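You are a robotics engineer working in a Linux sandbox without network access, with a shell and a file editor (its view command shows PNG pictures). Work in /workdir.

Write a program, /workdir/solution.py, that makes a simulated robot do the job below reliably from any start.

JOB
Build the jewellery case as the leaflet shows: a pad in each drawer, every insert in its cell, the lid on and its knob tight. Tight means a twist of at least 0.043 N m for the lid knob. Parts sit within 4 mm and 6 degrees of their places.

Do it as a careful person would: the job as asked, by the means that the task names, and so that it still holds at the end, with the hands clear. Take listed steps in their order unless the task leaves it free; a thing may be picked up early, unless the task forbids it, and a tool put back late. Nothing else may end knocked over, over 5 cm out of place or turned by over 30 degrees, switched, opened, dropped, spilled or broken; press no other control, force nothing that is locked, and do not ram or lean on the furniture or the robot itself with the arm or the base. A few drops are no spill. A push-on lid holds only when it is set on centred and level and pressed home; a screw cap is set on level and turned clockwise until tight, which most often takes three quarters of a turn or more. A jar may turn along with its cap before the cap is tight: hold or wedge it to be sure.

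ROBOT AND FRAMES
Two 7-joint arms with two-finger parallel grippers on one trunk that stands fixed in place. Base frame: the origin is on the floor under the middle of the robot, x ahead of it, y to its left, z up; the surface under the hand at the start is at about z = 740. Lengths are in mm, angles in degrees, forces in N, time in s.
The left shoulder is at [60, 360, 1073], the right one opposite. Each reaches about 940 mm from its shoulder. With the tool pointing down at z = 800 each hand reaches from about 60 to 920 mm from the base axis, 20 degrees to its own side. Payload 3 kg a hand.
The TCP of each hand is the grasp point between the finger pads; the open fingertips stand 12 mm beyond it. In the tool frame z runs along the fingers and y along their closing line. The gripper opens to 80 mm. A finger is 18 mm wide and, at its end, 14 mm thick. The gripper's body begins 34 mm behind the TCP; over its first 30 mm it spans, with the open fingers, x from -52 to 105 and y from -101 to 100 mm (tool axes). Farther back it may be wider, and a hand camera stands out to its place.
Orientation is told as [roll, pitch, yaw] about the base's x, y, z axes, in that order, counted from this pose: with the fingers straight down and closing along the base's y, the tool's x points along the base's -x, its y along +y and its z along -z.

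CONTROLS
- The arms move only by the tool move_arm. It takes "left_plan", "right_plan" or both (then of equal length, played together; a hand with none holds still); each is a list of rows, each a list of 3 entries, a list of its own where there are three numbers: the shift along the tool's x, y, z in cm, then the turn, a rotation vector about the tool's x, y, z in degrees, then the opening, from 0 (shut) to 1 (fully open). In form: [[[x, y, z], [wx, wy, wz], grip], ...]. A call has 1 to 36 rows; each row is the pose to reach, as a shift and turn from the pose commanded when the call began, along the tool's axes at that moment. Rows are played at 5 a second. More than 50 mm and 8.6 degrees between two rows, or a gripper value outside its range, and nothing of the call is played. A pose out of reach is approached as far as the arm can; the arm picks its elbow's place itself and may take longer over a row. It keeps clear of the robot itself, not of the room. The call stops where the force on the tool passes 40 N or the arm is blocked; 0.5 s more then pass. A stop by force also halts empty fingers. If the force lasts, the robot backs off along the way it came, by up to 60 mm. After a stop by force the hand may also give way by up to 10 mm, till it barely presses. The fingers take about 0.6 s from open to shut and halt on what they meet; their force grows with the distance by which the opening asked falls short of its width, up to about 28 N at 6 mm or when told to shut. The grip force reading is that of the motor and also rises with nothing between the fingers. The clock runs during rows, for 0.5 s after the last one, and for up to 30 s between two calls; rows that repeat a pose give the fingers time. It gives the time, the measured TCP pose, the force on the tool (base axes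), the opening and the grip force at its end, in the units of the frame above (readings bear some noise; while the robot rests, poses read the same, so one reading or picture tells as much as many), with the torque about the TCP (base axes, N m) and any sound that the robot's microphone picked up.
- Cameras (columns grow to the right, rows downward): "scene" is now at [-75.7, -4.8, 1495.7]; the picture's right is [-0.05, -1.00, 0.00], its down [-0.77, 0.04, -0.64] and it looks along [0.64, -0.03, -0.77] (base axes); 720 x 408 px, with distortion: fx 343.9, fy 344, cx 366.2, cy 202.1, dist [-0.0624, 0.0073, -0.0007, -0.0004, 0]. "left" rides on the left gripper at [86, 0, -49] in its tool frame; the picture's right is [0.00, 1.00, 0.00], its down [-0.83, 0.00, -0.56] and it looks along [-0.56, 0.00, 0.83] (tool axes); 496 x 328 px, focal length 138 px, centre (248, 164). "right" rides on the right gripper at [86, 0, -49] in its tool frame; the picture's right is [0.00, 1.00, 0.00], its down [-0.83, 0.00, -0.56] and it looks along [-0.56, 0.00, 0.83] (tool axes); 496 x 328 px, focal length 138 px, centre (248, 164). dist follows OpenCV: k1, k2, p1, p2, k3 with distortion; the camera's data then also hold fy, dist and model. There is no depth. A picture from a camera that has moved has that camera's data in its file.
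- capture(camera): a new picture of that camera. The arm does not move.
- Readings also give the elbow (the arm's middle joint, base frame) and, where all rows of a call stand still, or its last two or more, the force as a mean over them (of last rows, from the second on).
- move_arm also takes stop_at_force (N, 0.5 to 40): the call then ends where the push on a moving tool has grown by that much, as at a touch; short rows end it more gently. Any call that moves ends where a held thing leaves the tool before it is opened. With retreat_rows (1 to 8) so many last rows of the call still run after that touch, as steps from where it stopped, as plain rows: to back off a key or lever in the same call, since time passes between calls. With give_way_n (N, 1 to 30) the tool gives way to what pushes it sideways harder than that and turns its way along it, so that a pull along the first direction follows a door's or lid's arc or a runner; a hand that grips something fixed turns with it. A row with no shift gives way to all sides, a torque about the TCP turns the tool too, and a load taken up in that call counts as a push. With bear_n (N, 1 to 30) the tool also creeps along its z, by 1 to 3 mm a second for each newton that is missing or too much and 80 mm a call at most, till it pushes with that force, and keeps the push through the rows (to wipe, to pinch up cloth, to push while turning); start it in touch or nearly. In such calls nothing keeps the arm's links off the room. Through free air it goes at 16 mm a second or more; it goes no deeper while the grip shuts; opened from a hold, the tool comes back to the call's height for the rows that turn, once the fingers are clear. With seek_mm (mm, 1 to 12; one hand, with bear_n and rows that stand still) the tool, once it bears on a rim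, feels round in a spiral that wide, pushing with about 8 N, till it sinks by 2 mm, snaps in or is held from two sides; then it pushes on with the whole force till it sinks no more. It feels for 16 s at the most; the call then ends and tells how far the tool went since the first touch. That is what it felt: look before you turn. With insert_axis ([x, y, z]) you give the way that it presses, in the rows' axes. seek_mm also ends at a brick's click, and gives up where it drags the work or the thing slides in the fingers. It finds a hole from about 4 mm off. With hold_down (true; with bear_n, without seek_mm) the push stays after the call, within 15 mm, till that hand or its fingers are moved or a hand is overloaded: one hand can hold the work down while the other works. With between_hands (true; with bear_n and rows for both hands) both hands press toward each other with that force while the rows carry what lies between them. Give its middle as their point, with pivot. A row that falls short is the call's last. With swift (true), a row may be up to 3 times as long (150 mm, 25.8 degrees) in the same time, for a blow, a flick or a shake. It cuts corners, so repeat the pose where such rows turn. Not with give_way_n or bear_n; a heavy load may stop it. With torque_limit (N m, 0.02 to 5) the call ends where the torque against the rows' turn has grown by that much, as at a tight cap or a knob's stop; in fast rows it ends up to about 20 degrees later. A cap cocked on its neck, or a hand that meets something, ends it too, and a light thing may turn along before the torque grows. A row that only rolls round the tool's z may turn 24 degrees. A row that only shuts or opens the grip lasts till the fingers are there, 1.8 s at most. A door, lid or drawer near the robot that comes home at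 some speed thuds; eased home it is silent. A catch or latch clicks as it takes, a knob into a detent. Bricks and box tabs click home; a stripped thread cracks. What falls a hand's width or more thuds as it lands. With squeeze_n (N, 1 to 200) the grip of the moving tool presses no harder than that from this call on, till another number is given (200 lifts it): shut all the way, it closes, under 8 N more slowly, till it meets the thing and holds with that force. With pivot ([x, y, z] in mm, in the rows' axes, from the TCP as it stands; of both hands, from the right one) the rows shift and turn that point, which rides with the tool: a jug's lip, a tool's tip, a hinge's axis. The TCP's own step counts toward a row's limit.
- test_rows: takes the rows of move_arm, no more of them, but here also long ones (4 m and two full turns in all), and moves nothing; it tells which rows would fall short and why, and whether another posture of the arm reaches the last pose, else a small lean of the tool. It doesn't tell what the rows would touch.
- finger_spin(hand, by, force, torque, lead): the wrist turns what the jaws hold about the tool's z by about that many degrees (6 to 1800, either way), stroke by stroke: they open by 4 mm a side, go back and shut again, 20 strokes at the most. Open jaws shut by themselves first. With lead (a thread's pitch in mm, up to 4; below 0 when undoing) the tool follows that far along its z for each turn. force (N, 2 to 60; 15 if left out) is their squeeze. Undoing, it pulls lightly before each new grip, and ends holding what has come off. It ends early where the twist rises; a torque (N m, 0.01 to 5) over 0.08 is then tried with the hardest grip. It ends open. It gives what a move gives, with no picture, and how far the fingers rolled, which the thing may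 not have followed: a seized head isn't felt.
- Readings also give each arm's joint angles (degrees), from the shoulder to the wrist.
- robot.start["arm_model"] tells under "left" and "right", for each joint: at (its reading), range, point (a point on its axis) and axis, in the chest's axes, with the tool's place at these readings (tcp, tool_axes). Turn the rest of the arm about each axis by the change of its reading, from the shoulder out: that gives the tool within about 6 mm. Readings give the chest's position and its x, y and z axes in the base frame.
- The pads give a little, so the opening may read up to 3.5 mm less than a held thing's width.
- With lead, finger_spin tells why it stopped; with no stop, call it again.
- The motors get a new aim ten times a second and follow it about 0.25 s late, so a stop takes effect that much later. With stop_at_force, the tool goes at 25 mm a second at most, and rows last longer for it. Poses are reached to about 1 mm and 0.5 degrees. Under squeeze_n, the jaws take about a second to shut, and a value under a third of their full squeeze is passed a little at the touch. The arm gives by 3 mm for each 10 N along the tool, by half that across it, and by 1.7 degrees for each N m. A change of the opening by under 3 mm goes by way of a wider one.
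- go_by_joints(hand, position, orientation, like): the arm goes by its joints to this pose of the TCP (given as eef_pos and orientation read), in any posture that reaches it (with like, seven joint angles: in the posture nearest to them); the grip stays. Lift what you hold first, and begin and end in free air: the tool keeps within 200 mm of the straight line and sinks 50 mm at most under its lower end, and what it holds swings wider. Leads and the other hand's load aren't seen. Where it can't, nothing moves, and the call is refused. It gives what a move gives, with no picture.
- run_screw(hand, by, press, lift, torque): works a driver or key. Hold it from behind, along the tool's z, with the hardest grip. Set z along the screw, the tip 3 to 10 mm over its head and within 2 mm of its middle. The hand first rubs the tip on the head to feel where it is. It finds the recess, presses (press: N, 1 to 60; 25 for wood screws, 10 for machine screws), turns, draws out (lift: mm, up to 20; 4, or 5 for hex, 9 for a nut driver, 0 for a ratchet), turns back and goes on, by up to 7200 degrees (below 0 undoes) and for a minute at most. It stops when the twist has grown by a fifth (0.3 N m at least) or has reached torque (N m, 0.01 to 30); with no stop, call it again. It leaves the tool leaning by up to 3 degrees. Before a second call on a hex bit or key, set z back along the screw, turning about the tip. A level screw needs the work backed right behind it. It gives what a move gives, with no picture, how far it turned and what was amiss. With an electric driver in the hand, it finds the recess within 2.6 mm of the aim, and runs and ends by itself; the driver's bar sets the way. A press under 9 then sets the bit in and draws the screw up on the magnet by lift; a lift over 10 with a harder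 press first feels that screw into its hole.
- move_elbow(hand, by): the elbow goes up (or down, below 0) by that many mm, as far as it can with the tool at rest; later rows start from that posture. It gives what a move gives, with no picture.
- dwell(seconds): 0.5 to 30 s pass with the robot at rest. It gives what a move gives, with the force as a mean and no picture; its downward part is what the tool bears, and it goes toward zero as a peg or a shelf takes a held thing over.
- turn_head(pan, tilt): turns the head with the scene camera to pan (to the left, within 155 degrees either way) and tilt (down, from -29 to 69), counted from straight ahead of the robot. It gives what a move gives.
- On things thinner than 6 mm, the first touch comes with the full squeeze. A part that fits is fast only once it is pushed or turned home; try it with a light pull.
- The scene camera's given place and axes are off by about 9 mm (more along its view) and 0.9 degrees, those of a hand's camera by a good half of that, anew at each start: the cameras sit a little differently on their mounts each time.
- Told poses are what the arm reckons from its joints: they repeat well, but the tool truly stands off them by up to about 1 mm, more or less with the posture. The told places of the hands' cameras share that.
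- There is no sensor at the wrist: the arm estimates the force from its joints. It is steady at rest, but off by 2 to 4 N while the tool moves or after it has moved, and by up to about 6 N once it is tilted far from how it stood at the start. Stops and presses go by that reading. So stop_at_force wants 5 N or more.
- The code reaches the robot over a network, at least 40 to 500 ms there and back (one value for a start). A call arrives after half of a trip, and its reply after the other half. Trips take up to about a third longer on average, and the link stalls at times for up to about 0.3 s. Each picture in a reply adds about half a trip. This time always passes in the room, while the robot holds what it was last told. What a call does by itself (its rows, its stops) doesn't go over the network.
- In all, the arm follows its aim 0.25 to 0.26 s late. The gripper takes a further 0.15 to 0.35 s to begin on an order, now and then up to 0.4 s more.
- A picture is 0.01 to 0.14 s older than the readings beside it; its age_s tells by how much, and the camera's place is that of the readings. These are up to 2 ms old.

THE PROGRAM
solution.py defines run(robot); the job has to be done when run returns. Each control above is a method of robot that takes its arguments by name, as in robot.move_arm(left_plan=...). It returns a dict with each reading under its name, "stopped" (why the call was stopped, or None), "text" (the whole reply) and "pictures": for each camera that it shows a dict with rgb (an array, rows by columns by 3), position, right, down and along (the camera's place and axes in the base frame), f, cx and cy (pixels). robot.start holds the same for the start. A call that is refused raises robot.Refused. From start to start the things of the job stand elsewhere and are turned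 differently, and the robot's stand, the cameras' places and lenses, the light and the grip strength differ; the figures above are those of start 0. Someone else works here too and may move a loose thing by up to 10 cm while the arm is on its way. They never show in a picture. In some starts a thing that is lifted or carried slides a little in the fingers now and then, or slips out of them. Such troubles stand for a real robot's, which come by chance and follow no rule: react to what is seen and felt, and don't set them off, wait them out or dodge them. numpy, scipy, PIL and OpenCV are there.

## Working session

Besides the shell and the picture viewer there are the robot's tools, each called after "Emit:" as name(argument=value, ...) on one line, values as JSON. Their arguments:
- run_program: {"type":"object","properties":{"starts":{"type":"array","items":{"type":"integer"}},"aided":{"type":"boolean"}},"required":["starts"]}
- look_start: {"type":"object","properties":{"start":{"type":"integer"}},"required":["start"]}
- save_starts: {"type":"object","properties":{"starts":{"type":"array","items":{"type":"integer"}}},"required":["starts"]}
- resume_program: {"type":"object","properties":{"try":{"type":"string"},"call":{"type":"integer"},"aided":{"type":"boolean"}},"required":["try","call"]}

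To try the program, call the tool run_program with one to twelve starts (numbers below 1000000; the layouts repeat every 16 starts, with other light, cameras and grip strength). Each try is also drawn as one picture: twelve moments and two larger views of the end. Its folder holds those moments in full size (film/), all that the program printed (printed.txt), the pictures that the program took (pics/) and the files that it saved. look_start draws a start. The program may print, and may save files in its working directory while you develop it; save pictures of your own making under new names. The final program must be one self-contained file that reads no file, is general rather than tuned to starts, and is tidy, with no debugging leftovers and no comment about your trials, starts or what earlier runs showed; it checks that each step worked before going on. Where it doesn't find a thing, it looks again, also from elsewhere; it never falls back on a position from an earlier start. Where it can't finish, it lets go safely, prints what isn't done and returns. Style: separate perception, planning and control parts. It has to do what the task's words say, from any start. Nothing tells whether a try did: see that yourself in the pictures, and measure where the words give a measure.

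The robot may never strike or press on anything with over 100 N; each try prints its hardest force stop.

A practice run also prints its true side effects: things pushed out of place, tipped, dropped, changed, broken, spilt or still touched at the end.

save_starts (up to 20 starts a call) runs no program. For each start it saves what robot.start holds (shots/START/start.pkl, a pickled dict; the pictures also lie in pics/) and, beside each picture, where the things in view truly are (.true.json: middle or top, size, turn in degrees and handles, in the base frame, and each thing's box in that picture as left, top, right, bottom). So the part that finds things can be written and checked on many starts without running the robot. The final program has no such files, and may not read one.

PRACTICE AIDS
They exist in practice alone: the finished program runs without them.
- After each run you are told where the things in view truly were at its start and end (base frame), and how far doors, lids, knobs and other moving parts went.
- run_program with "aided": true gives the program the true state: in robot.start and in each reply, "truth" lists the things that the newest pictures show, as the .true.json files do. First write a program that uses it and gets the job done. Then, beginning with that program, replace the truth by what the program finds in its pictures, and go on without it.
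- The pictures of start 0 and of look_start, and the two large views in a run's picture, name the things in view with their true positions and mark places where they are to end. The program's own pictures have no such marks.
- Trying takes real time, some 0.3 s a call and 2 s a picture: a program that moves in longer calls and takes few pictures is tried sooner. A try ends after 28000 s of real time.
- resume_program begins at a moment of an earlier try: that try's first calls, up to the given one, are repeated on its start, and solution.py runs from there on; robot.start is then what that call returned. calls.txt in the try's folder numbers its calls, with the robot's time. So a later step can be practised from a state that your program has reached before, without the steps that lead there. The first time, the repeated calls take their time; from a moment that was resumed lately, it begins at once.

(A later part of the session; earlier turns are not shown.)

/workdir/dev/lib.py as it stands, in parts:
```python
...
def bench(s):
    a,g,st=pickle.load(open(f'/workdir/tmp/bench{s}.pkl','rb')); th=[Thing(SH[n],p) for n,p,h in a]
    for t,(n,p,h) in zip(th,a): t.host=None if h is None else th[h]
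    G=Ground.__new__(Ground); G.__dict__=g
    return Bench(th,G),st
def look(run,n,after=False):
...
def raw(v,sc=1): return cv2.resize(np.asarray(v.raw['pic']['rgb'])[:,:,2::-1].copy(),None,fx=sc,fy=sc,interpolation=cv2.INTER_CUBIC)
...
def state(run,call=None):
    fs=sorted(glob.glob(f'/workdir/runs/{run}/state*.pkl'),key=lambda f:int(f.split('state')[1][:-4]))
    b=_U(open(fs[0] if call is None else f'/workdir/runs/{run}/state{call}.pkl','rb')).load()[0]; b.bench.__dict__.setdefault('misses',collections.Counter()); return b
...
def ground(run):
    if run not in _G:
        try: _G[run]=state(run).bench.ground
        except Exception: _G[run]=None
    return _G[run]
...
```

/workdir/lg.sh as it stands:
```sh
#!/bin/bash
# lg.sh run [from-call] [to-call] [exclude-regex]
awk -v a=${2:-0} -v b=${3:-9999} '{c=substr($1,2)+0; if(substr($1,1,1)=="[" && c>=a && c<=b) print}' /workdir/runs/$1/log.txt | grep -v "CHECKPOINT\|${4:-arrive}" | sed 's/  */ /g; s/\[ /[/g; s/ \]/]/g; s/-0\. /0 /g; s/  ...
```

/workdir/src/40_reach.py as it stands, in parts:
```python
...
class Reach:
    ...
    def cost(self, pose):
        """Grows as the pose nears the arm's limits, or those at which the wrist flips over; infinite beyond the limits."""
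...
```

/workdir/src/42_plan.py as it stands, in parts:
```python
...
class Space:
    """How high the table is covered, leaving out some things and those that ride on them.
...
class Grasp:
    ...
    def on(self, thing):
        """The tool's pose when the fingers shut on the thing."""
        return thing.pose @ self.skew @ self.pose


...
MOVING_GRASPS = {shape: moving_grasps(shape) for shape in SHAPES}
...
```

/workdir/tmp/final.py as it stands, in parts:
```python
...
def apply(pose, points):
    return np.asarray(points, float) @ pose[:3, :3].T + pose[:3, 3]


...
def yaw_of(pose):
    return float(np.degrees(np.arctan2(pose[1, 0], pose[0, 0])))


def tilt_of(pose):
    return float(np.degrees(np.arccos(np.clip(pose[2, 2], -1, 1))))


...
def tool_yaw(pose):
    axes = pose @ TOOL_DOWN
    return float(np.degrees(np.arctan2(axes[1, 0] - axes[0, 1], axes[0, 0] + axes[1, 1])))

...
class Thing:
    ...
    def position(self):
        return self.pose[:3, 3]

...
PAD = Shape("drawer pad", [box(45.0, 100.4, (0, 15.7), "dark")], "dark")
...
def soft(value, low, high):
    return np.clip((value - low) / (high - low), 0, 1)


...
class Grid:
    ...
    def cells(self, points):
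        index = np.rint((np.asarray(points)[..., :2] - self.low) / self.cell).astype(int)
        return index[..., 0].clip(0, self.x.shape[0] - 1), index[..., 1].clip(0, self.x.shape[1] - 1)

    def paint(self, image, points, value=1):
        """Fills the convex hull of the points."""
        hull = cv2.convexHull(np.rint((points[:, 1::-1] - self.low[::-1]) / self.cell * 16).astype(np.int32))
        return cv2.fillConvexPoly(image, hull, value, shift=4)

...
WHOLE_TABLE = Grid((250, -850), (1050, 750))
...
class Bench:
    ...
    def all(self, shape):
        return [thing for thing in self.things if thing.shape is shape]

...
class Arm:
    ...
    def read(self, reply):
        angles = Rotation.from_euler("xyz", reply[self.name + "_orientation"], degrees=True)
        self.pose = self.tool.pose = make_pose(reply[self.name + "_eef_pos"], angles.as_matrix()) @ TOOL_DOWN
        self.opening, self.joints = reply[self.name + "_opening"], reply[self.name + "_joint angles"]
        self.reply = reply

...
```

Emit:
run_program(starts=[105,106,107,108,109,110,111,112,113,114,118,120])

```text
start 105: the program ran to its end; ended at 1270 s after 551 calls; force stops 0; side effects: none; picture: runs/033_start105/film.png
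truly, at the start (base frame, mm): jewellery case middle [729.0, -62.0, 774.0], turned -82.0 degrees; small drawer middle [564.0, -113.0, 755.0], turned 90.0 degrees; drawer pad middle [773.0, 89.0, 748.0], turned -87.0 degrees; small drawer middle [531.0, 102.0, 755.0], turned -139.0 degrees; drawer pad middle [745.0, 200.0, 748.0], turned 141.0 degrees; small drawer middle [482.0, 234.0, 755.0], turned -80.0 degrees; drawer pad middle [744.0, 311.0, 748.0], turned -82.0 degrees; long divider middle [496.0, 413.0, 759.0], turned 6.0 degrees; short divider middle [499.0, 381.0, 759.0], turned 6.0 degrees; short divider middle [502.0, 349.0, 759.0], turned 6.0 degrees; ring roll middle [488.0, -358.0, 748.0], turned -91.0 degrees; ring roll middle [687.0, -512.0, 748.0], turned -44.0 degrees; ring roll middle [646.0, -406.0, 748.0], turned -60.0 degrees; watch pillow middle [463.0, -9.0, 753.0], turned 169.0 degrees; stud pad middle [640.0, -202.0, 748.0], turned -109.0 degrees; watch pillow middle [608.0, -288.0, 753.0], turned -36.0 degrees
truly, at the end (base frame, mm): jewellery case middle [501.0, -39.0, 774.0], turned 1.0 degrees; long divider middle [501.0, -39.0, 793.0], turned 0.0 degrees; short divider middle [475.0, -39.0, 793.0], turned -90.0 degrees; short divider middle [527.0, -39.0, 793.0], turned -89.0 degrees; ring roll middle [449.0, -49.0, 787.0], turned 0.0 degrees; ring roll middle [449.0, -65.0, 787.0], turned 0.0 degrees; ring roll middle [449.0, -81.0, 787.0], turned 0.0 degrees; watch pillow middle [501.0, -14.0, 792.0], turned 1.0 degrees; stud pad middle [502.0, -64.0, 787.0], turned -179.0 degrees; watch pillow middle [554.0, -13.0, 792.0], turned 0.0 degrees; stud pad middle [555.0, -63.0, 787.0], turned -179.0 degrees; window lid middle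 [501.0, -39.0, 809.0], turned -179.0 degrees; lid knob middle [501.0, -39.0, 824.0], turned 3.0 degrees; yellow t-shirt middle [560.0, -688.0, 773.0], its own corners (two of the hem, then the upper outer ends) [[540.0, -737.0, 746.0], [545.0, -671.0, 745.0], [539.0, -603.0, 745.0], [597.0, -754.0, 745.0]], the middle of its top edge [574.0, -633.0, 765.0], 20% lying open; carton tray middle [664.0, -690.0, 775.0], turned -90.0 degrees; ring box lid middle [611.0, 753.0, 750.0], turned 7.0 degrees

start 106: the program ran to its end; ended at 441 s after 178 calls; force stops 0; side effects: none; picture: runs/033_start106/film.png
truly, at the start (base frame, mm): jewellery case middle [732.0, -2.0, 774.0], turned -115.0 degrees; small drawer middle [532.0, 120.0, 755.0], turned 174.0 degrees; drawer pad middle [639.0, 160.0, 748.0], turned -86.0 degrees; small drawer middle [497.0, 267.0, 755.0], turned -99.0 degrees; drawer pad middle [669.0, 237.0, 748.0], turned 81.0 degrees; small drawer middle [463.0, 398.0, 755.0], turned -18.0 degrees; drawer pad middle [832.0, 340.0, 748.0], turned 125.0 degrees; long divider middle [601.0, 480.0, 759.0], turned -7.0 degrees; short divider middle [597.0, 448.0, 759.0], turned -7.0 degrees; short divider middle [593.0, 416.0, 759.0], turned -7.0 degrees; ring roll middle [562.0, -22.0, 748.0], turned -115.0 degrees; ring roll middle [478.0, -218.0, 748.0], turned 20.0 degrees; ring roll middle [465.0, -133.0, 748.0], turned -78.0 degrees; watch pillow middle [565.0, -105.0, 753.0], turned -128.0 degrees; stud pad middle [553.0, -270.0, 748.0], turned -50.0 degrees; watch pillow middle [659.0, -325.0, 753.0], turned -73.0 degrees
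truly, at the end (base frame, mm): jewellery case middle [581.0, 20.0, 774.0], turned -150.0 degrees; small drawer middle [539.0, 162.0, 755.0], turned 171.0 degrees; drawer pad middle [503.0, 265.0, 750.0], turned 81.0 degrees; small drawer middle [498.0, 267.0, 755.0], turned -99.0 degrees; drawer pad middle [464.0, 402.0, 750.0], turned -18.0 degrees; small drawer middle [463.0, 397.0, 755.0], turned -18.0 degrees; drawer pad middle [896.0, 326.0, 748.0], turned 123.0 degrees; long divider middle [601.0, 480.0, 759.0], turned -7.0 degrees; short divider middle [597.0, 448.0, 759.0], turned -7.0 degrees; short divider middle [593.0, 416.0, 759.0], turned -7.0 degrees; ring roll middle [701.0, 345.0, 748.0], turned 180.0 degrees; ring roll middle [478.0, -218.0, 748.0], turned 20.0 degrees; ring roll middle [465.0, -133.0, 748.0], turned -78.0 degrees; watch pillow middle [565.0, -105.0, 753.0], turned -128.0 degrees; stud pad middle [553.0, -270.0, 748.0], turned -50.0 degrees; watch pillow middle [659.0, -325.0, 753.0], turned -73.0 degrees
<run_path>.Stuck: the drawer pad can't be taken hold of

start 107: the program ran to its end; ended at 1196 s after 543 calls; force stops 0; side effects: none; picture: runs/033_start107/film.png
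truly, at the start (base frame, mm): jewellery case middle [653.0, -131.0, 774.0], turned -165.0 degrees; small drawer middle [493.0, 16.0, 755.0], turned -89.0 degrees; drawer pad middle [628.0, 46.0, 748.0], turned -80.0 degrees; small drawer middle [480.0, 106.0, 755.0], turned -87.0 degrees; drawer pad middle [729.0, 39.0, 748.0], turned -177.0 degrees; small drawer middle [428.0, 181.0, 755.0], turned -94.0 degrees; drawer pad middle [751.0, 211.0, 748.0], turned 3.0 degrees; long divider middle [550.0, 317.0, 759.0], turned -8.0 degrees; short divider middle [546.0, 285.0, 759.0], turned -8.0 degrees; short divider middle [542.0, 254.0, 759.0], turned -8.0 degrees; ring roll middle [431.0, -433.0, 748.0], turned 121.0 degrees; ring roll middle [568.0, -487.0, 748.0], turned -128.0 degrees; ring roll middle [700.0, -566.0, 748.0], turned -168.0 degrees; watch pillow middle [432.0, -268.0, 753.0], turned 76.0 degrees; stud pad middle [512.0, -296.0, 748.0], turned -76.0 degrees; watch pillow middle [523.0, -582.0, 753.0], turned 42.0 degrees
truly, at the end (base frame, mm): jewellery case middle [558.0, -20.0, 774.0], turned 9.0 degrees; long divider middle [558.0, -20.0, 793.0], turned 8.0 degrees; short divider middle [532.0, -24.0, 793.0], turned -81.0 degrees; short divider middle [584.0, -17.0, 793.0], turned -81.0 degrees; ring roll middle [513.0, -69.0, 787.0], turned -171.0 degrees; ring roll middle [508.0, -37.0, 787.0], turned -172.0 degrees; ring roll middle [510.0, -52.0, 787.0], turned 9.0 degrees; watch pillow middle [554.0, 5.0, 792.0], turned 9.0 degrees; stud pad middle [562.0, -45.0, 787.0], turned 9.0 degrees; watch pillow middle [607.0, 13.0, 792.0], turned 9.0 degrees; stud pad middle [614.0, -37.0, 787.0], turned 9.0 degrees; window lid middle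 [558.0, -20.0, 809.0], turned 9.0 degrees; lid knob middle [558.0, -20.0, 824.0], turned -154.0 degrees; ring box lid middle [561.0, 653.0, 750.0], turned 7.0 degrees; earring box lid middle [681.0, 652.0, 748.0], turned 86.0 degrees; ring box lid middle [559.0, 745.0, 750.0], turned -99.0 degrees

start 108: the program ran to its end; ended at 1191 s after 529 calls; force stops 0; side effects: none; picture: runs/033_start108/film.png
truly, at the start (base frame, mm): jewellery case middle [789.0, 56.0, 774.0], turned -167.0 degrees; small drawer middle [576.0, 74.0, 755.0], turned 31.0 degrees; drawer pad middle [851.0, 194.0, 748.0], turned -84.0 degrees; small drawer middle [545.0, 207.0, 755.0], turned -109.0 degrees; drawer pad middle [703.0, 215.0, 748.0], turned -93.0 degrees; small drawer middle [489.0, 356.0, 755.0], turned -166.0 degrees; drawer pad middle [767.0, 351.0, 748.0], turned -73.0 degrees; long divider middle [598.0, 451.0, 759.0], turned 5.0 degrees; short divider middle [601.0, 419.0, 759.0], turned 5.0 degrees; short divider middle [604.0, 387.0, 759.0], turned 5.0 degrees; ring roll middle [614.0, -62.0, 748.0], turned 37.0 degrees; ring roll middle [602.0, -137.0, 748.0], turned -128.0 degrees; ring roll middle [503.0, -340.0, 748.0], turned -8.0 degrees; watch pillow middle [613.0, -238.0, 753.0], turned 171.0 degrees; stud pad middle [790.0, -448.0, 748.0], turned 95.0 degrees; watch pillow middle [713.0, -333.0, 753.0], turned 76.0 degrees
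truly, at the end (base frame, mm): jewellery case middle [537.0, 61.0, 774.0], turned 180.0 degrees; small drawer middle [592.0, 67.0, 759.0], turned -180.0 degrees; small drawer middle [482.0, 68.0, 759.0], turned 180.0 degrees; small drawer middle [537.0, 67.0, 759.0], turned 180.0 degrees; long divider middle [537.0, 61.0, 793.0], turned 180.0 degrees; short divider middle [563.0, 61.0, 793.0], turned -90.0 degrees; short divider middle [510.0, 61.0, 793.0], turned -90.0 degrees; ring roll middle [589.0, 70.0, 787.0], turned 0.0 degrees; ring roll middle [590.0, 102.0, 787.0], turned 180.0 degrees; ring roll middle [590.0, 86.0, 787.0], turned 0.0 degrees; watch pillow middle [484.0, 37.0, 792.0], turned 179.0 degrees; stud pad middle [484.0, 86.0, 787.0], turned 180.0 degrees; watch pillow middle [537.0, 36.0, 792.0], turned -180.0 degrees; stud pad middle [536.0, 85.0, 787.0], turned 0.0 degrees; window lid middle [537.0, 61.0, 809.0], turned 0.0 degrees; lid knob middle [537.0, 61.0, 824.0], turned -32.0 degrees

start 109: the program ran to its end; ended at 1890 s after 775 calls; force stops 0; side effects: none; picture: runs/033_start109/film.png
truly, at the start (base frame, mm): jewellery case middle [756.0, 11.0, 774.0], turned 28.0 degrees; small drawer middle [626.0, 157.0, 755.0], turned -77.0 degrees; drawer pad middle [496.0, -11.0, 748.0], turned -10.0 degrees; small drawer middle [556.0, 243.0, 755.0], turned -88.0 degrees; drawer pad middle [782.0, 220.0, 748.0], turned -71.0 degrees; small drawer middle [612.0, 328.0, 755.0], turned -96.0 degrees; drawer pad middle [848.0, 310.0, 748.0], turned 88.0 degrees; long divider middle [711.0, 461.0, 759.0], turned 9.0 degrees; short divider middle [716.0, 430.0, 759.0], turned 9.0 degrees; short divider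 middle [721.0, 398.0, 759.0], turned 9.0 degrees; ring roll middle [586.0, -42.0, 748.0], turned -86.0 degrees; ring roll middle [683.0, -243.0, 748.0], turned -109.0 degrees; ring roll middle [768.0, -181.0, 748.0], turned 92.0 degrees; watch pillow middle [561.0, -274.0, 753.0], turned -17.0 degrees; stud pad middle [604.0, -169.0, 748.0], turned -9.0 degrees; watch pillow middle [555.0, -428.0, 753.0], turned 134.0 degrees
truly, at the end (base frame, mm): jewellery case middle [542.0, 41.0, 774.0], turned 173.0 degrees; small drawer middle [488.0, 55.0, 759.0], turned 173.0 degrees; small drawer middle [544.0, 48.0, 759.0], turned 172.0 degrees; small drawer middle [598.0, 41.0, 759.0], turned 173.0 degrees; long divider middle [543.0, 42.0, 793.0], turned 173.0 degrees; short divider middle [568.0, 38.0, 793.0], turned -97.0 degrees; short divider middle [516.0, 45.0, 793.0], turned -97.0 degrees; ring roll middle [596.0, 44.0, 787.0], turned -8.0 degrees; ring roll middle [600.0, 76.0, 787.0], turned 173.0 degrees; ring roll middle [598.0, 60.0, 787.0], turned -8.0 degrees; watch pillow middle [539.0, 17.0, 792.0], turned -7.0 degrees; stud pad middle [545.0, 67.0, 787.0], turned -7.0 degrees; watch pillow middle [487.0, 23.0, 792.0], turned 174.0 degrees; stud pad middle [493.0, 73.0, 787.0], turned 172.0 degrees; window lid middle [543.0, 41.0, 809.0], turned 173.0 degrees; lid knob middle [543.0, 41.0, 824.0], turned 164.0 degrees

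start 110: the program ran to its end; ended at 1225 s after 517 calls; force stops 0; side effects: none; picture: runs/033_start110/film.png
truly, at the start (base frame, mm): jewellery case middle [711.0, -164.0, 774.0], turned -93.0 degrees; small drawer middle [440.0, 75.0, 755.0], turned 171.0 degrees; drawer pad middle [735.0, 80.0, 748.0], turned -9.0 degrees; small drawer middle [501.0, -107.0, 755.0], turned -14.0 degrees; drawer pad middle [624.0, 162.0, 748.0], turned 97.0 degrees; small drawer middle [463.0, 239.0, 755.0], turned -140.0 degrees; drawer pad middle [623.0, 7.0, 748.0], turned 164.0 degrees; long divider middle [627.0, 308.0, 759.0], turned 6.0 degrees; short divider middle [631.0, 277.0, 759.0], turned 6.0 degrees; short divider middle [634.0, 245.0, 759.0], turned 6.0 degrees; ring roll middle [573.0, -561.0, 748.0], turned 109.0 degrees; ring roll middle [506.0, -571.0, 748.0], turned -48.0 degrees; ring roll middle [792.0, -346.0, 748.0], turned -125.0 degrees; watch pillow middle [456.0, -311.0, 753.0], turned 103.0 degrees; stud pad middle [585.0, -246.0, 748.0], turned -162.0 degrees; watch pillow middle [493.0, -461.0, 753.0], turned 93.0 degrees
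truly, at the end (base frame, mm): jewellery case middle [583.0, -19.0, 774.0], turned -48.0 degrees; small drawer middle [615.0, -63.0, 759.0], turned -48.0 degrees; small drawer middle [578.0, -23.0, 759.0], turned -48.0 degrees; small drawer middle [541.0, 18.0, 759.0], turned -48.0 degrees; long divider middle [584.0, -19.0, 793.0], turned -48.0 degrees; short divider middle [566.0, 1.0, 793.0], turned 42.0 degrees; short divider middle [601.0, -38.0, 793.0], turned 42.0 degrees; ring roll middle [530.0, 4.0, 787.0], turned -48.0 degrees; ring roll middle [541.0, 14.0, 787.0], turned 132.0 degrees; watch pillow middle [637.0, -41.0, 792.0], turned -48.0 degrees; stud pad middle [600.0, -75.0, 787.0], turned -48.0 degrees; watch pillow middle [602.0, -1.0, 792.0], turned -48.0 degrees; stud pad middle [565.0, -35.0, 787.0], turned -47.0 degrees; window lid middle [583.0, -19.0, 809.0], turned 133.0 degrees; lid knob middle [583.0, -19.0, 824.0], turned 108.0 degrees; ring box lid middle [611.0, 653.0, 750.0], turned 7.0 degrees

start 111: the program ran to its end; ended at 2102 s after 1009 calls; force stops 0; side effects: none; picture: runs/033_start111/film.png
truly, at the start (base frame, mm): jewellery case middle [745.0, -22.0, 774.0], turned -23.0 degrees; small drawer middle [501.0, 86.0, 755.0], turned -93.0 degrees; drawer pad middle [541.0, -20.0, 748.0], turned -50.0 degrees; small drawer middle [618.0, 181.0, 755.0], turned -89.0 degrees; drawer pad middle [720.0, 300.0, 748.0], turned -109.0 degrees; small drawer middle [460.0, 286.0, 755.0], turned -154.0 degrees; drawer pad middle [759.0, 153.0, 748.0], turned 7.0 degrees; long divider middle [587.0, 431.0, 759.0], turned 1.0 degrees; short divider middle [587.0, 399.0, 759.0], turned 1.0 degrees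; short divider middle [588.0, 367.0, 759.0], turned 1.0 degrees; ring roll middle [521.0, -235.0, 748.0], turned -17.0 degrees; ring roll middle [651.0, -411.0, 748.0], turned -116.0 degrees; ring roll middle [583.0, -505.0, 748.0], turned 158.0 degrees; watch pillow middle [590.0, -159.0, 753.0], turned -176.0 degrees; stud pad middle [512.0, -394.0, 748.0], turned 140.0 degrees; watch pillow middle [485.0, -156.0, 753.0], turned 168.0 degrees
truly, at the end (base frame, mm): jewellery case middle [497.0, -43.0, 774.0], turned -179.0 degrees; long divider middle [498.0, -43.0, 793.0], turned -179.0 degrees; short divider middle [524.0, -42.0, 793.0], turned -88.0 degrees; short divider middle [471.0, -43.0, 793.0], turned -89.0 degrees; ring roll middle [550.0, -32.0, 787.0], turned 1.0 degrees; ring roll middle [550.0, -1.0, 787.0], turned -179.0 degrees; ring roll middle [550.0, -17.0, 787.0], turned 0.0 degrees; watch pillow middle [498.0, -68.0, 792.0], turned -179.0 degrees; stud pad middle [497.0, -18.0, 787.0], turned -179.0 degrees; watch pillow middle [446.0, -70.0, 792.0], turned -179.0 degrees; stud pad middle [444.0, -19.0, 787.0], turned 1.0 degrees; window lid middle [497.0, -44.0, 809.0], turned -179.0 degrees; lid knob middle [577.0, -112.0, 751.0], turned 102.0 degrees; yellow t-shirt middle [559.0, -688.0, 773.0], its own corners (two of the hem, then the upper outer ends) [[539.0, -737.0, 746.0], [545.0, -671.0, 745.0], [539.0, -603.0, 745.0], [597.0, -754.0, 745.0]], the middle of its top edge [574.0, -633.0, 765.0], 20% lying open; carton tray middle [664.0, -690.0, 775.0], turned -90.0 degrees; ring box lid middle [611.0, 753.0, 750.0], turned 7.0 degrees
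<run_path>.Stuck: the knob doesn't go in

start 112: the program ran to its end; ended at 1128 s after 500 calls; force stops 0; side effects: none; picture: runs/033_start112/film.png
truly, at the start (base frame, mm): jewellery case middle [618.0, -116.0, 774.0], turned 87.0 degrees; small drawer middle [503.0, -53.0, 755.0], turned 10.0 degrees; drawer pad middle [677.0, 41.0, 748.0], turned -125.0 degrees; small drawer middle [399.0, 27.0, 755.0], turned -15.0 degrees; drawer pad middle [642.0, 149.0, 748.0], turned 88.0 degrees; small drawer middle [456.0, 169.0, 755.0], turned 158.0 degrees; drawer pad middle [613.0, 236.0, 748.0], turned 100.0 degrees; long divider middle [542.0, 378.0, 759.0], turned 1.0 degrees; short divider middle [543.0, 346.0, 759.0], turned 1.0 degrees; short divider middle [544.0, 314.0, 759.0], turned 1.0 degrees; ring roll middle [659.0, -529.0, 748.0], turned -32.0 degrees; ring roll middle [406.0, -405.0, 748.0], turned -30.0 degrees; ring roll middle [524.0, -454.0, 748.0], turned 70.0 degrees; watch pillow middle [410.0, -89.0, 753.0], turned 120.0 degrees; stud pad middle [469.0, -321.0, 748.0], turned -170.0 degrees; watch pillow middle [486.0, -207.0, 753.0], turned -3.0 degrees
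truly, at the end (base frame, mm): jewellery case middle [623.0, -102.0, 774.0], turned -140.0 degrees; small drawer middle [661.0, -61.0, 759.0], turned -140.0 degrees; small drawer middle [577.0, -132.0, 759.0], turned -140.0 degrees; small drawer middle [619.0, -96.0, 759.0], turned -140.0 degrees; long divider middle [623.0, -102.0, 793.0], turned -140.0 degrees; short divider middle [643.0, -85.0, 793.0], turned -50.0 degrees; short divider middle [603.0, -119.0, 793.0], turned -50.0 degrees; ring roll middle [647.0, -49.0, 787.0], turned 40.0 degrees; ring roll middle [637.0, -37.0, 787.0], turned 40.0 degrees; ring roll middle [657.0, -61.0, 787.0], turned -140.0 degrees; watch pillow middle [639.0, -122.0, 792.0], turned 40.0 degrees; stud pad middle [607.0, -83.0, 787.0], turned -140.0 degrees; watch pillow middle [599.0, -154.0, 792.0], turned 40.0 degrees; stud pad middle [567.0, -117.0, 787.0], turned -140.0 degrees; window lid middle [623.0, -102.0, 809.0], turned -140.0 degrees; lid knob middle [623.0, -102.0, 824.0], turned 95.0 degrees

start 113: the program ran to its end; ended at 1307 s after 536 calls; force stops 0; side effects: none; picture: runs/033_start113/film.png
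truly, at the start (base frame, mm): jewellery case middle [712.0, 83.0, 774.0], turned -131.0 degrees; small drawer middle [429.0, 2.0, 755.0], turned -179.0 degrees; drawer pad middle [550.0, 7.0, 748.0], turned 146.0 degrees; small drawer middle [463.0, 281.0, 755.0], turned -175.0 degrees; drawer pad middle [876.0, 250.0, 748.0], turned 107.0 degrees; small drawer middle [579.0, 269.0, 755.0], turned -33.0 degrees; drawer pad middle [756.0, 397.0, 748.0], turned 37.0 degrees; long divider middle [541.0, 507.0, 759.0], turned 4.0 degrees; short divider middle [543.0, 475.0, 759.0], turned 4.0 degrees; short divider middle [546.0, 443.0, 759.0], turned 4.0 degrees; ring roll middle [485.0, -230.0, 748.0], turned -90.0 degrees; ring roll middle [503.0, -353.0, 748.0], turned 85.0 degrees; ring roll middle [548.0, -123.0, 748.0], turned -117.0 degrees; watch pillow middle [482.0, 144.0, 753.0], turned -82.0 degrees; stud pad middle [551.0, -246.0, 748.0], turned -98.0 degrees; watch pillow middle [572.0, -351.0, 753.0], turned -123.0 degrees
truly, at the end (base frame, mm): jewellery case middle [639.0, 99.0, 774.0], turned 139.0 degrees; long divider middle [640.0, 99.0, 793.0], turned -41.0 degrees; short divider middle [659.0, 81.0, 793.0], turned -131.0 degrees; short divider middle [620.0, 117.0, 793.0], turned -131.0 degrees; ring roll middle [686.0, 72.0, 787.0], turned -41.0 degrees; ring roll middle [696.0, 83.0, 787.0], turned 139.0 degrees; ring roll middle [706.0, 95.0, 787.0], turned -41.0 degrees; watch pillow middle [623.0, 80.0, 792.0], turned 139.0 degrees; stud pad middle [656.0, 118.0, 787.0], turned -41.0 degrees; watch pillow middle [584.0, 115.0, 792.0], turned 139.0 degrees; stud pad middle [617.0, 153.0, 787.0], turned -41.0 degrees; window lid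 middle [639.0, 99.0, 809.0], turned 139.0 degrees; lid knob middle [639.0, 99.0, 824.0], turned 95.0 degrees; yellow t-shirt middle [559.0, -588.0, 773.0], its own corners (two of the hem, then the upper outer ends) [[539.0, -637.0, 746.0], [545.0, -571.0, 745.0], [539.0, -503.0, 745.0], [597.0, -654.0, 745.0]], the middle of its top edge [574.0, -533.0, 765.0], 20% lying open; carton tray middle [664.0, -590.0, 775.0], turned -90.0 degrees; yellow t-shirt middle [769.0, -592.0, 773.0], its own corners (two of the hem, then the upper outer ends) [[789.0, -543.0, 746.0], [783.0, -609.0, 745.0], [789.0, -677.0, 745.0], [731.0, -526.0, 745.0]], the middle of its top edge [754.0, -647.0, 765.0], 20% lying open

start 114: the program ran to its end; ended at 1271 s after 546 calls; force stops 0; side effects: none; picture: runs/033_start114/film.png
truly, at the start (base frame, mm): jewellery case middle [752.0, 15.0, 774.0], turned 171.0 degrees; small drawer middle [497.0, 66.0, 755.0], turned 115.0 degrees; drawer pad middle [630.0, 166.0, 748.0], turned -90.0 degrees; small drawer middle [501.0, 194.0, 755.0], turned -88.0 degrees; drawer pad middle [575.0, -124.0, 748.0], turned 152.0 degrees; small drawer middle [539.0, 297.0, 755.0], turned -97.0 degrees; drawer pad middle [802.0, 175.0, 748.0], turned 140.0 degrees; long divider middle [667.0, 429.0, 759.0], turned -3.0 degrees; short divider middle [665.0, 397.0, 759.0], turned -3.0 degrees; short divider middle [663.0, 365.0, 759.0], turned -3.0 degrees; ring roll middle [449.0, -491.0, 748.0], turned -78.0 degrees; ring roll middle [767.0, -393.0, 748.0], turned -104.0 degrees; ring roll middle [441.0, -195.0, 748.0], turned 121.0 degrees; watch pillow middle [607.0, -427.0, 753.0], turned 170.0 degrees; stud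 pad middle [451.0, -35.0, 748.0], turned 33.0 degrees; watch pillow middle [547.0, -255.0, 753.0], turned -100.0 degrees
truly, at the end (base frame, mm): jewellery case middle [603.0, 1.0, 774.0], turned 143.0 degrees; long divider middle [604.0, 1.0, 793.0], turned -37.0 degrees; short divider middle [625.0, -15.0, 793.0], turned -127.0 degrees; short divider middle [582.0, 17.0, 793.0], turned -127.0 degrees; ring roll middle [661.0, -9.0, 787.0], turned -37.0 degrees; ring roll middle [652.0, -23.0, 787.0], turned 143.0 degrees; ring roll middle [670.0, 3.0, 787.0], turned 143.0 degrees; watch pillow middle [547.0, 13.0, 792.0], turned 143.0 degrees; stud pad middle [576.0, 52.0, 787.0], turned -36.0 degrees; watch pillow middle [589.0, -19.0, 792.0], turned -37.0 degrees; stud pad middle [618.0, 22.0, 787.0], turned 144.0 degrees; window lid middle [604.0, 1.0, 809.0], turned -36.0 degrees; lid knob middle [604.0, 1.0, 824.0], turned 8.0 degrees; yellow t-shirt middle [559.0, -688.0, 773.0], its own corners (two of the hem, then the upper outer ends) [[539.0, -737.0, 746.0], [545.0, -671.0, 745.0], [539.0, -603.0, 745.0], [597.0, -754.0, 745.0]], the middle of its top edge [574.0, -633.0, 765.0], 20% lying open; carton tray middle [664.0, -690.0, 775.0], turned -90.0 degrees; ring box lid middle [611.0, 753.0, 750.0], turned 7.0 degrees

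start 118: the program ran to its end; ended at 1157 s after 479 calls; force stops 0; side effects: none; picture: runs/033_start118/film.png
truly, at the start (base frame, mm): jewellery case middle [446.0, -12.0, 774.0], turned 106.0 degrees; small drawer middle [431.0, 162.0, 755.0], turned -113.0 degrees; drawer pad middle [711.0, 87.0, 748.0], turned -172.0 degrees; small drawer middle [488.0, 281.0, 755.0], turned -129.0 degrees; drawer pad middle [606.0, -8.0, 748.0], turned -26.0 degrees; small drawer middle [364.0, 307.0, 755.0], turned -179.0 degrees; drawer pad middle [617.0, 228.0, 748.0], turned 35.0 degrees; long divider middle [477.0, 461.0, 759.0], turned 4.0 degrees; short divider middle [479.0, 429.0, 759.0], turned 4.0 degrees; short divider middle [482.0, 397.0, 759.0], turned 4.0 degrees; ring roll middle [393.0, -412.0, 748.0], turned 84.0 degrees; ring roll middle [639.0, -435.0, 748.0], turned -37.0 degrees; ring roll middle [342.0, -295.0, 748.0], turned -150.0 degrees; watch pillow middle [464.0, -214.0, 753.0], turned -133.0 degrees; stud pad middle [704.0, -14.0, 748.0], turned 80.0 degrees; watch pillow middle [377.0, -211.0, 753.0], turned 128.0 degrees
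truly, at the end (base frame, mm): jewellery case middle [445.0, -13.0, 774.0], turned 98.0 degrees; long divider middle [445.0, -13.0, 793.0], turned -82.0 degrees; short divider middle [449.0, -39.0, 793.0], turned -172.0 degrees; short divider middle [441.0, 14.0, 793.0], turned -172.0 degrees; ring roll middle [463.0, -64.0, 787.0], turned 99.0 degrees; ring roll middle [478.0, -61.0, 787.0], turned -82.0 degrees; ring roll middle [493.0, -59.0, 787.0], turned -82.0 degrees; watch pillow middle [421.0, -17.0, 792.0], turned -82.0 degrees; stud pad middle [462.0, 43.0, 787.0], turned 98.0 degrees; watch pillow middle [413.0, 36.0, 792.0], turned -82.0 degrees; stud pad middle [470.0, -8.0, 787.0], turned 98.0 degrees; window lid middle [444.0, -12.0, 809.0], turned -82.0 degrees; lid knob middle [444.0, -12.0, 824.0], turned -31.0 degrees; yellow t-shirt middle [669.0, -641.0, 773.0], its own corners (two of the hem, then the upper outer ends) [[689.0, -593.0, 746.0], [684.0, -659.0, 745.0], [690.0, -727.0, 745.0], [631.0, -576.0, 745.0]], the middle of its top edge [654.0, -696.0, 765.0], 20% lying open; carton tray middle [564.0, -640.0, 775.0], turned -90.0 degrees; yellow t-shirt middle [460.0, -638.0, 773.0], its own corners (two of the hem, then the upper outer ends) [[440.0, -687.0, 746.0], [445.0, -621.0, 745.0], [439.0, -553.0, 745.0], [497.0, -704.0, 745.0]], the middle of its top edge [474.0, -583.0, 765.0], 20% lying open

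start 120: the program ran to its end; ended at 1105 s after 489 calls; force stops 0; side effects: none; picture: runs/033_start120/film.png
truly, at the start (base frame, mm): jewellery case middle [522.0, -72.0, 774.0], turned 97.0 degrees; small drawer middle [433.0, 156.0, 755.0], turned 135.0 degrees; drawer pad middle [736.0, -66.0, 748.0], turned -177.0 degrees; small drawer middle [800.0, 221.0, 755.0], turned 95.0 degrees; drawer pad middle [571.0, 151.0, 748.0], turned 29.0 degrees; small drawer middle [398.0, 3.0, 755.0], turned 178.0 degrees; drawer pad middle [690.0, 57.0, 748.0], turned 138.0 degrees; long divider middle [567.0, 359.0, 759.0], turned -3.0 degrees; short divider middle [565.0, 327.0, 759.0], turned -3.0 degrees; short divider middle [563.0, 295.0, 759.0], turned -3.0 degrees; ring roll middle [630.0, -555.0, 748.0], turned 61.0 degrees; ring roll middle [440.0, -410.0, 748.0], turned -20.0 degrees; ring roll middle [670.0, -403.0, 748.0], turned -20.0 degrees; watch pillow middle [419.0, -230.0, 753.0], turned 89.0 degrees; stud pad middle [648.0, -131.0, 748.0], turned -73.0 degrees; watch pillow middle [532.0, -452.0, 753.0], turned 56.0 degrees
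truly, at the end (base frame, mm): jewellery case middle [518.0, -105.0, 774.0], turned 172.0 degrees; small drawer middle [574.0, -106.0, 759.0], turned 172.0 degrees; small drawer middle [464.0, -91.0, 759.0], turned 172.0 degrees; small drawer middle [519.0, -98.0, 759.0], turned 172.0 degrees; long divider middle [519.0, -105.0, 793.0], turned 172.0 degrees; short divider middle [544.0, -109.0, 793.0], turned -97.0 degrees; short divider middle [492.0, -101.0, 793.0], turned -98.0 degrees; ring roll middle [574.0, -87.0, 787.0], turned 173.0 degrees; ring roll middle [572.0, -103.0, 787.0], turned -8.0 degrees; ring roll middle [575.0, -71.0, 787.0], turned -8.0 degrees; watch pillow middle [515.0, -130.0, 792.0], turned 172.0 degrees; stud pad middle [469.0, -73.0, 787.0], turned 172.0 degrees; watch pillow middle [463.0, -123.0, 792.0], turned 172.0 degrees; stud pad middle [522.0, -80.0, 787.0], turned -8.0 degrees; window lid middle [518.0, -105.0, 809.0], turned -7.0 degrees; lid knob middle [518.0, -105.0, 824.0], turned -113.0 degrees
```

```bash
cd /workdir; ./sm.sh 033; export W=170; ./lg.sh 033_start106 80 180 "arrive\|JOINTS"; ls runs/033_start106 | grep state | tr '\n' ' '
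```

```text
== 033_start105 31 grips
 <299 STOPPED stopped in row 20 (left hand): t>
 300 REAL short divider:
== 033_start106 7 grips
 <30 STOPPED stopped in row 11 (left hand): t>
 31 REAL drawer: <55 STOPPED stopped in row 17 (right hand): >
 56 REAL ring roll: turn <134 pick failed> <177 EXC Traceback (most recent call last):>
== 033_start107 29 grips
 <457 SETBACK something is in the watch pillow>
== 033_start108 31 grips
 <209 SETBACK something is in the drawer's way>
== 033_start109 41 grips
 <63 STOPPED stopped in row 21 (left hand): t>
 64 REAL drawer pad: <235 SETBACK the case has moved> <353 SETBACK the case has moved> <399 SETBACK something is in the drawer's way> <618 STOPPED stopped in row 27 (right hand): >
 619 REAL stud pad:
== 033_start110 30 grips

== 033_start111 30 grips
 <499 STOPPED stopped in row 17 (right hand): >
 500 REAL knob: <536 SETBACK the case no longer stands where > turn <557 pick failed 24.00> turn <579 pick failed 25.00> turn <601 pick failed 25.80> turn <623 pick failed 24.80> turn <644 pick failed 24.70> turn <665 pick failed 24.74> turn <687 pick failed 24.35> turn <709 pick failed 25.38> <747 SETBACK the case no longer stands where > turn <768 pick failed 25.37> turn <790 pick failed 26.36> turn <812 pick faile
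== 033_start112 29 grips

== 033_start113 28 grips
 <29 pick failed> <330 STOPPED stopped in row 18 (left hand): t>
 331 REAL ring roll:
== 033_start114 29 grips
 <32 SETBACK something is in the drawer's way> <340 STOPPED stopped in row 20 (right hand): >
 341 REAL ring roll:
== 033_start118 26 grips

== 033_start120 28 grips
 <271 STOPPED stopped in row 8 (left hand): it>
83 feel [-2. 0.29 -26.45] [-1.5 0.2 -26.2] [0.6 1.6 1.] False
94 fallen 53.24 1.00 ([700.25 344.51 748.35],0.00)
102 fallen 129.85 1.00 ([700.46 344.59 748.35],0.00)
104 standing case 0.69 [0.73 0 0 0 0 -0.15] v36
106 feel [-0.21 0.34 -29.4] [-0.1 0.2 -28.9] [0.9 0 0.1] False
107 grip case 5.90 6 30.90
109 feel [-0.17 -1.27 -12.3] [-0.2 -1.7 -11.5] [1.1 0.2 -1.8] False
111 fill a pad in a drawer (0.75,left,[667.89 236.87 740.])
113 standing drawer 0.95 [0.48 -0.15 0 0 0 -0.16] v37
115 standing drawer pad 1.00 [0.3 0.72 0 0 0 0.02] v38
117 feel [0.63 -0.5 -16.] [0.6 -1. -16.2] [1. -0.5 0.6] False
118 grip drawer pad 44.50 45.00 30.90
120 measure drawer pad 0.55 [0 0 -0.72 0 0.94 -0.] v39
120 measure drawer 0.90 [0.15 0.07 0 0 0 0.] v39
122 feel [0 0 -12.33] [-0.4 0.2 -12.9] [0.3 0.2 -0.1] False
122 short -0.57
126 feel [0. 0 -35.5] [-0.3 -0.5 -32.2] [0.8 1.4 0.3] True
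126 excess drawer pad 0.30
127 fill a pad in a drawer (1.18,left,[830.2 339.06 740.])
129 standing drawer 0.97 [-0.01 0.39 0 0 0 0.11] v40
132 standing drawer pad 1.00 [-1.09 -1.04 0 0 0 -0.18] v41
134 feel [-0.02 0.95 -15.2] [0.4 1. -6.1] [0.6 -0.6 0.] True
134 pick failed
135 fill a pad in a drawer (1.20,left,[831.68 338.75 740.])
138 standing drawer 0.97 [-0.05 0.06 0 0 0 -0.05] v42
140 standing drawer pad 0.00 [0. 0 0 0 0 0.] v43
140 search drawer pad ([895.13 325.37 740.])
150 fallen 128.10 1.00 ([895.41 325.26 747.85],0.00)
150 fallen 128.11 1.00 ([895.41 325.26 747.85],0.00)
150 fill a pad in a drawer None
150 aside drawer pad (2.60,left,[685. 200.])
152 standing drawer pad 1.00 [-0.53 -0.13 0 0 0 -0.05] v48
154 feel [0.13 -0.79 -17.15] [0.2 -1.7 -16.4] [0.8 -0.9 -0.3] False
155 grip drawer pad 44.30 45.00 31.10
157 feel [-0.03 0.53 -12.9] [0.5 -0.2 -12.5] [0.6 -0.2 1.1] False
159 fill a pad in a drawer (0.00,left,[685. 200. 740.])
161 standing drawer 0.97 [0.02 -0.05 0 0 0 -0.02] v49
163 standing drawer pad 1.00 [-0.75 -0.02 0 0 0 0.09] v50
165 feel [0.44 -0.21 -16.1] [0.8 -1.2 -16.1] [0.3 -0.2 1.] False
166 grip drawer pad 44.50 45.00 31.10
168 measure drawer pad 0.75 [-0.01 0 0.41 0 0.11 0.] v51
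168 measure drawer 0.77 [-0.27 -0.28 0 0 0 0.03] v51
172 feel [0 0 -12.] [0.1 -0.6 -12.] [0.6 0.4 -1.2] False
172 short -0.00
176 feel [0. 0 -35.7] [0.4 -0.3 -32.9] [-0.2 0.3 -0.6] True
176 excess drawer pad -0.20
177 fill a pad in a drawer None
177 aside drawer pad None
177 room drawer pad None
177 EXC Traceback (most recent call last):
178 cpu 76.75
state102.pkl state111.pkl state127.pkl state135.pkl state140.pkl state150.pkl state159.pkl state177.pkl state23.pkl state31.pkl state48.pkl state56.pkl state85.pkl 
```

```bash
cd /workdir && export W=170; grep -n "fill the lid\|fill the knob" runs/033_start111/log.txt | head -4; ./lg.sh 033_start111 470 640 "JOINTS\|arrive" | head -90
```

```text
412:[470 902] fill the lid (0.00,right,[ 726.08 -231.97  740.  ])
432:[491 940] fill the knob (0.00,right,[ 530.8 -290.   740. ])
622:[727 1452] fill the knob None
634:[733 1475] fill the knob None
470 fill the lid (0.00,right,[726.08 -231.97 740.])
472 standing case 0.95 [-0.05 -0.95 0 0 0 -0.36] v75
474 standing lid 0.91 [0.08 -0.14 0 0 0 -0.06] v76
476 feel [-0.11 0.25 -14.2] [-0.7 0.3 -14.3] [0.1 -0.9 1.7] False
477 grip lid 3.60 5 20.30
479 measure lid 0.73 [0.04 0 0.84 0 -0.22 0.07] v77
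479 measure case 0.80 [-0.43 0.1 -0.01 0 0 -0.02] v77
484 feel [0 0 -19.67] [-0.2 -0.2 -17.1] [-3. -3.3 11.7] False
484 short -0.43
485 feel [0 0 -6.] [-0.1 -0.1 -0.3] [0.8 -0.8 3.9] True
490 feel [0. 0 -17.21] [0.7 0.2 -14.2] [0.5 -0.7 1.1] True
490 excess lid 0.01
491 fill the knob (0.00,right,[530.8 -290. 740.])
493 measure lid 0.94 [1.96 -0.25 -0.25 0 0 -0.01] v78
495 standing knob 1.00 [-0.41 0.5 0 0 0 0.] v79
497 feel [0.76 0.45 -23.2] [0.6 1. -23.3] [0.3 -0.9 1.9] False
498 grip knob 23.10 23.20 20.00
499 STOPPED stopped in row 17 (right hand): the held thing left the tool; the commanded pose is now the measured one
500 DROPPED knob [505.67 -110.46 832.2] 0.00
500 SETBACK the knob slipped out of the fingers
509 fallen 17.35 0.92 ([576.72 -110.36 749.13],63.16)
517 fallen 18.78 0.97 ([576.63 -110.76 748.7],67.38)
517 options 0 ()
517 room knob (case,1.20,left,[493.99 77.6])
517 shove case [496.83 -42.37] [493.99 77.6]
518 wound (-84.60,28.60,65.40,111.70,-30.30,59.30,-135.20)
519 unwound right (-30.80,13.40,5.40,113.20,-1.40,53.50,-153.90)
521 standing case 0.00 [0.03 -0.05 0 0 0 0.07] v88
521 search case ()
523 search case ([498.15 -39.2 740.])
525 feel [0.65 -0.29 -32.2] [1.1 0 -4.1] [-0.9 -1.7 2.7] True
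528 standing case 0.00 [0. 0 0 0 0 -0.] v90
528 search case ()
530 search case ()
532 search case ()
534 search case ()
536 search case ()
536 SETBACK the case no longer stands where it did
545 fallen 83.99 0.35 ([496.12 -44.68 783.71],7.83)
553 fallen 95.16 0.39 ([491.88 -47.96 776.32],1.32)
553 options 120 (1.40,1.40,1.40)
553 turn over case left [0. -51.9 45.] lean 1.32 0.00 tilt 1.32 0.00 0.00 [580. 185.]
557 feel [-0.02 0.74 -31.98] [0.5 -0.3 -8.] [0.1 -1.4 1.8] True
557 pick failed 24.00
567 fallen 75.59 0.45 ([491.61 -40.75 776.86],0.78)
575 fallen 77.32 0.43 ([491.62 -40.48 776.45],0.55)
575 options 120 (1.40,1.40,1.40)
575 turn over case left [0. -51.9 45.] lean 0.55 0.00 tilt 0.55 0.00 0.00 [580. 200.]
579 feel [0 0.16 -32.7] [0.6 0 -7.7] [-1.2 -1.2 1.] True
579 pick failed 25.00
589 fallen 84.20 0.34 ([496.39 -44.43 784.61],7.56)
597 fallen 90.79 0.41 ([500.02 -47.78 775.42],1.13)
597 options 120 (1.40,1.40,1.40)
597 turn over case left [0. -51.9 45.] lean 1.13 0.00 tilt 1.13 0.00 0.00 [580. 185.]
601 feel [-0.01 0.39 -33.69] [-0.4 -0.3 -7.9] [0.1 0.8 2.3] True
601 pick failed 25.80
611 fallen 92.77 0.42 ([499.81 -40.5 775.65],1.06)
619 fallen 86.53 0.42 ([491.82 -47.88 776.1],1.12)
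619 options 120 (1.40,1.40,1.40)
619 turn over case left [0. -51.9 45.] lean 1.12 0.00 tilt 1.12 0.00 0.00 [580. 185.]
623 feel [-0.02 0.57 -32.79] [0.3 -0.2 -8.] [1. -0.3 2.1] True
623 pick failed 24.80
633 fallen 82.79 0.46 ([491.71 -48.12 776.19],1.22)
```

```bash
cd /workdir && cat > tmp/t106.py <<'EOF'
exec(open('/workdir/dev/lib.py').read())
b=state('033_start106',159); pad=max(b.bench.all(PAD),key=lambda t:t.position[0]); print(pad.position,yaw_of(pad.pose))
sp=Space(b.bench,[pad]); arm=b.arms[0]; print(arm.reach.missed)
for g in MOVING_GRASPS[PAD]:
    t=g.on(pad); c=arm.reach.cost(t)
    if c<np.inf:
        pts=apply(t,g.points); cl=pts[:,2]-sp.tight[sp.grid.cells(pts)]; k=cl.argmin(); print(g.spot,round(tool_yaw(t)),round(180-tilt_of(t)),round(c,2),round(cl[k],1),g.points[k].round(),pts[k].round())
H=(sp.tight-740); im=cv2.applyColorMap((soft(H,0,120)*255).astype(np.uint8),cv2.COLORMAP_JET); WHOLE_TABLE.paint(im,apply(pad.pose,PAD.vertices),(255,255,255)); im[b.bench.ground.room<1]//=2
v,th=look('033_start106',44); r=raw(v,2)
im=cv2.resize(im[::-1,::-1],None,fx=1.55,fy=1.55); im=cv2.resize(im,(r.shape[1],im.shape[0])); cv2.imwrite('tmp/o.png',np.vstack([im,r]))
EOF
python tmp/t106.py
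```

```text
[895.41 325.26 740.  ] 123.45850679922788
[]
[ 0.   38.    3.92] -147 15 1.13 -33.4 [ 23. 101. -34.] [929. 226. 797.]
[ 0.   38.    3.92] 33 15 1.13 -33.4 [ -23. -101.  -34.] [929. 226. 797.]
[0.   0.   3.92] -147 30 1.15 -61.7 [ 23. 101. -34.] [951. 241. 800.]
[ 0.   20.    3.92] -147 30 0.9 -39.2 [ 23. 101. -34.] [934. 230. 800.]
[ 0.   38.    3.92] -147 30 0.68 -12.2 [ 23. 101. -34.] [919. 220. 800.]
[0.   0.   3.92] 33 30 1.15 -61.7 [ -23. -101.  -34.] [951. 241. 800.]
[ 0.   20.    3.92] 33 30 0.9 -39.2 [ -23. -101.  -34.] [934. 230. 800.]
[ 0.   38.    3.92] 33 30 0.68 -12.2 [ -23. -101.  -34.] [919. 220. 800.]
```

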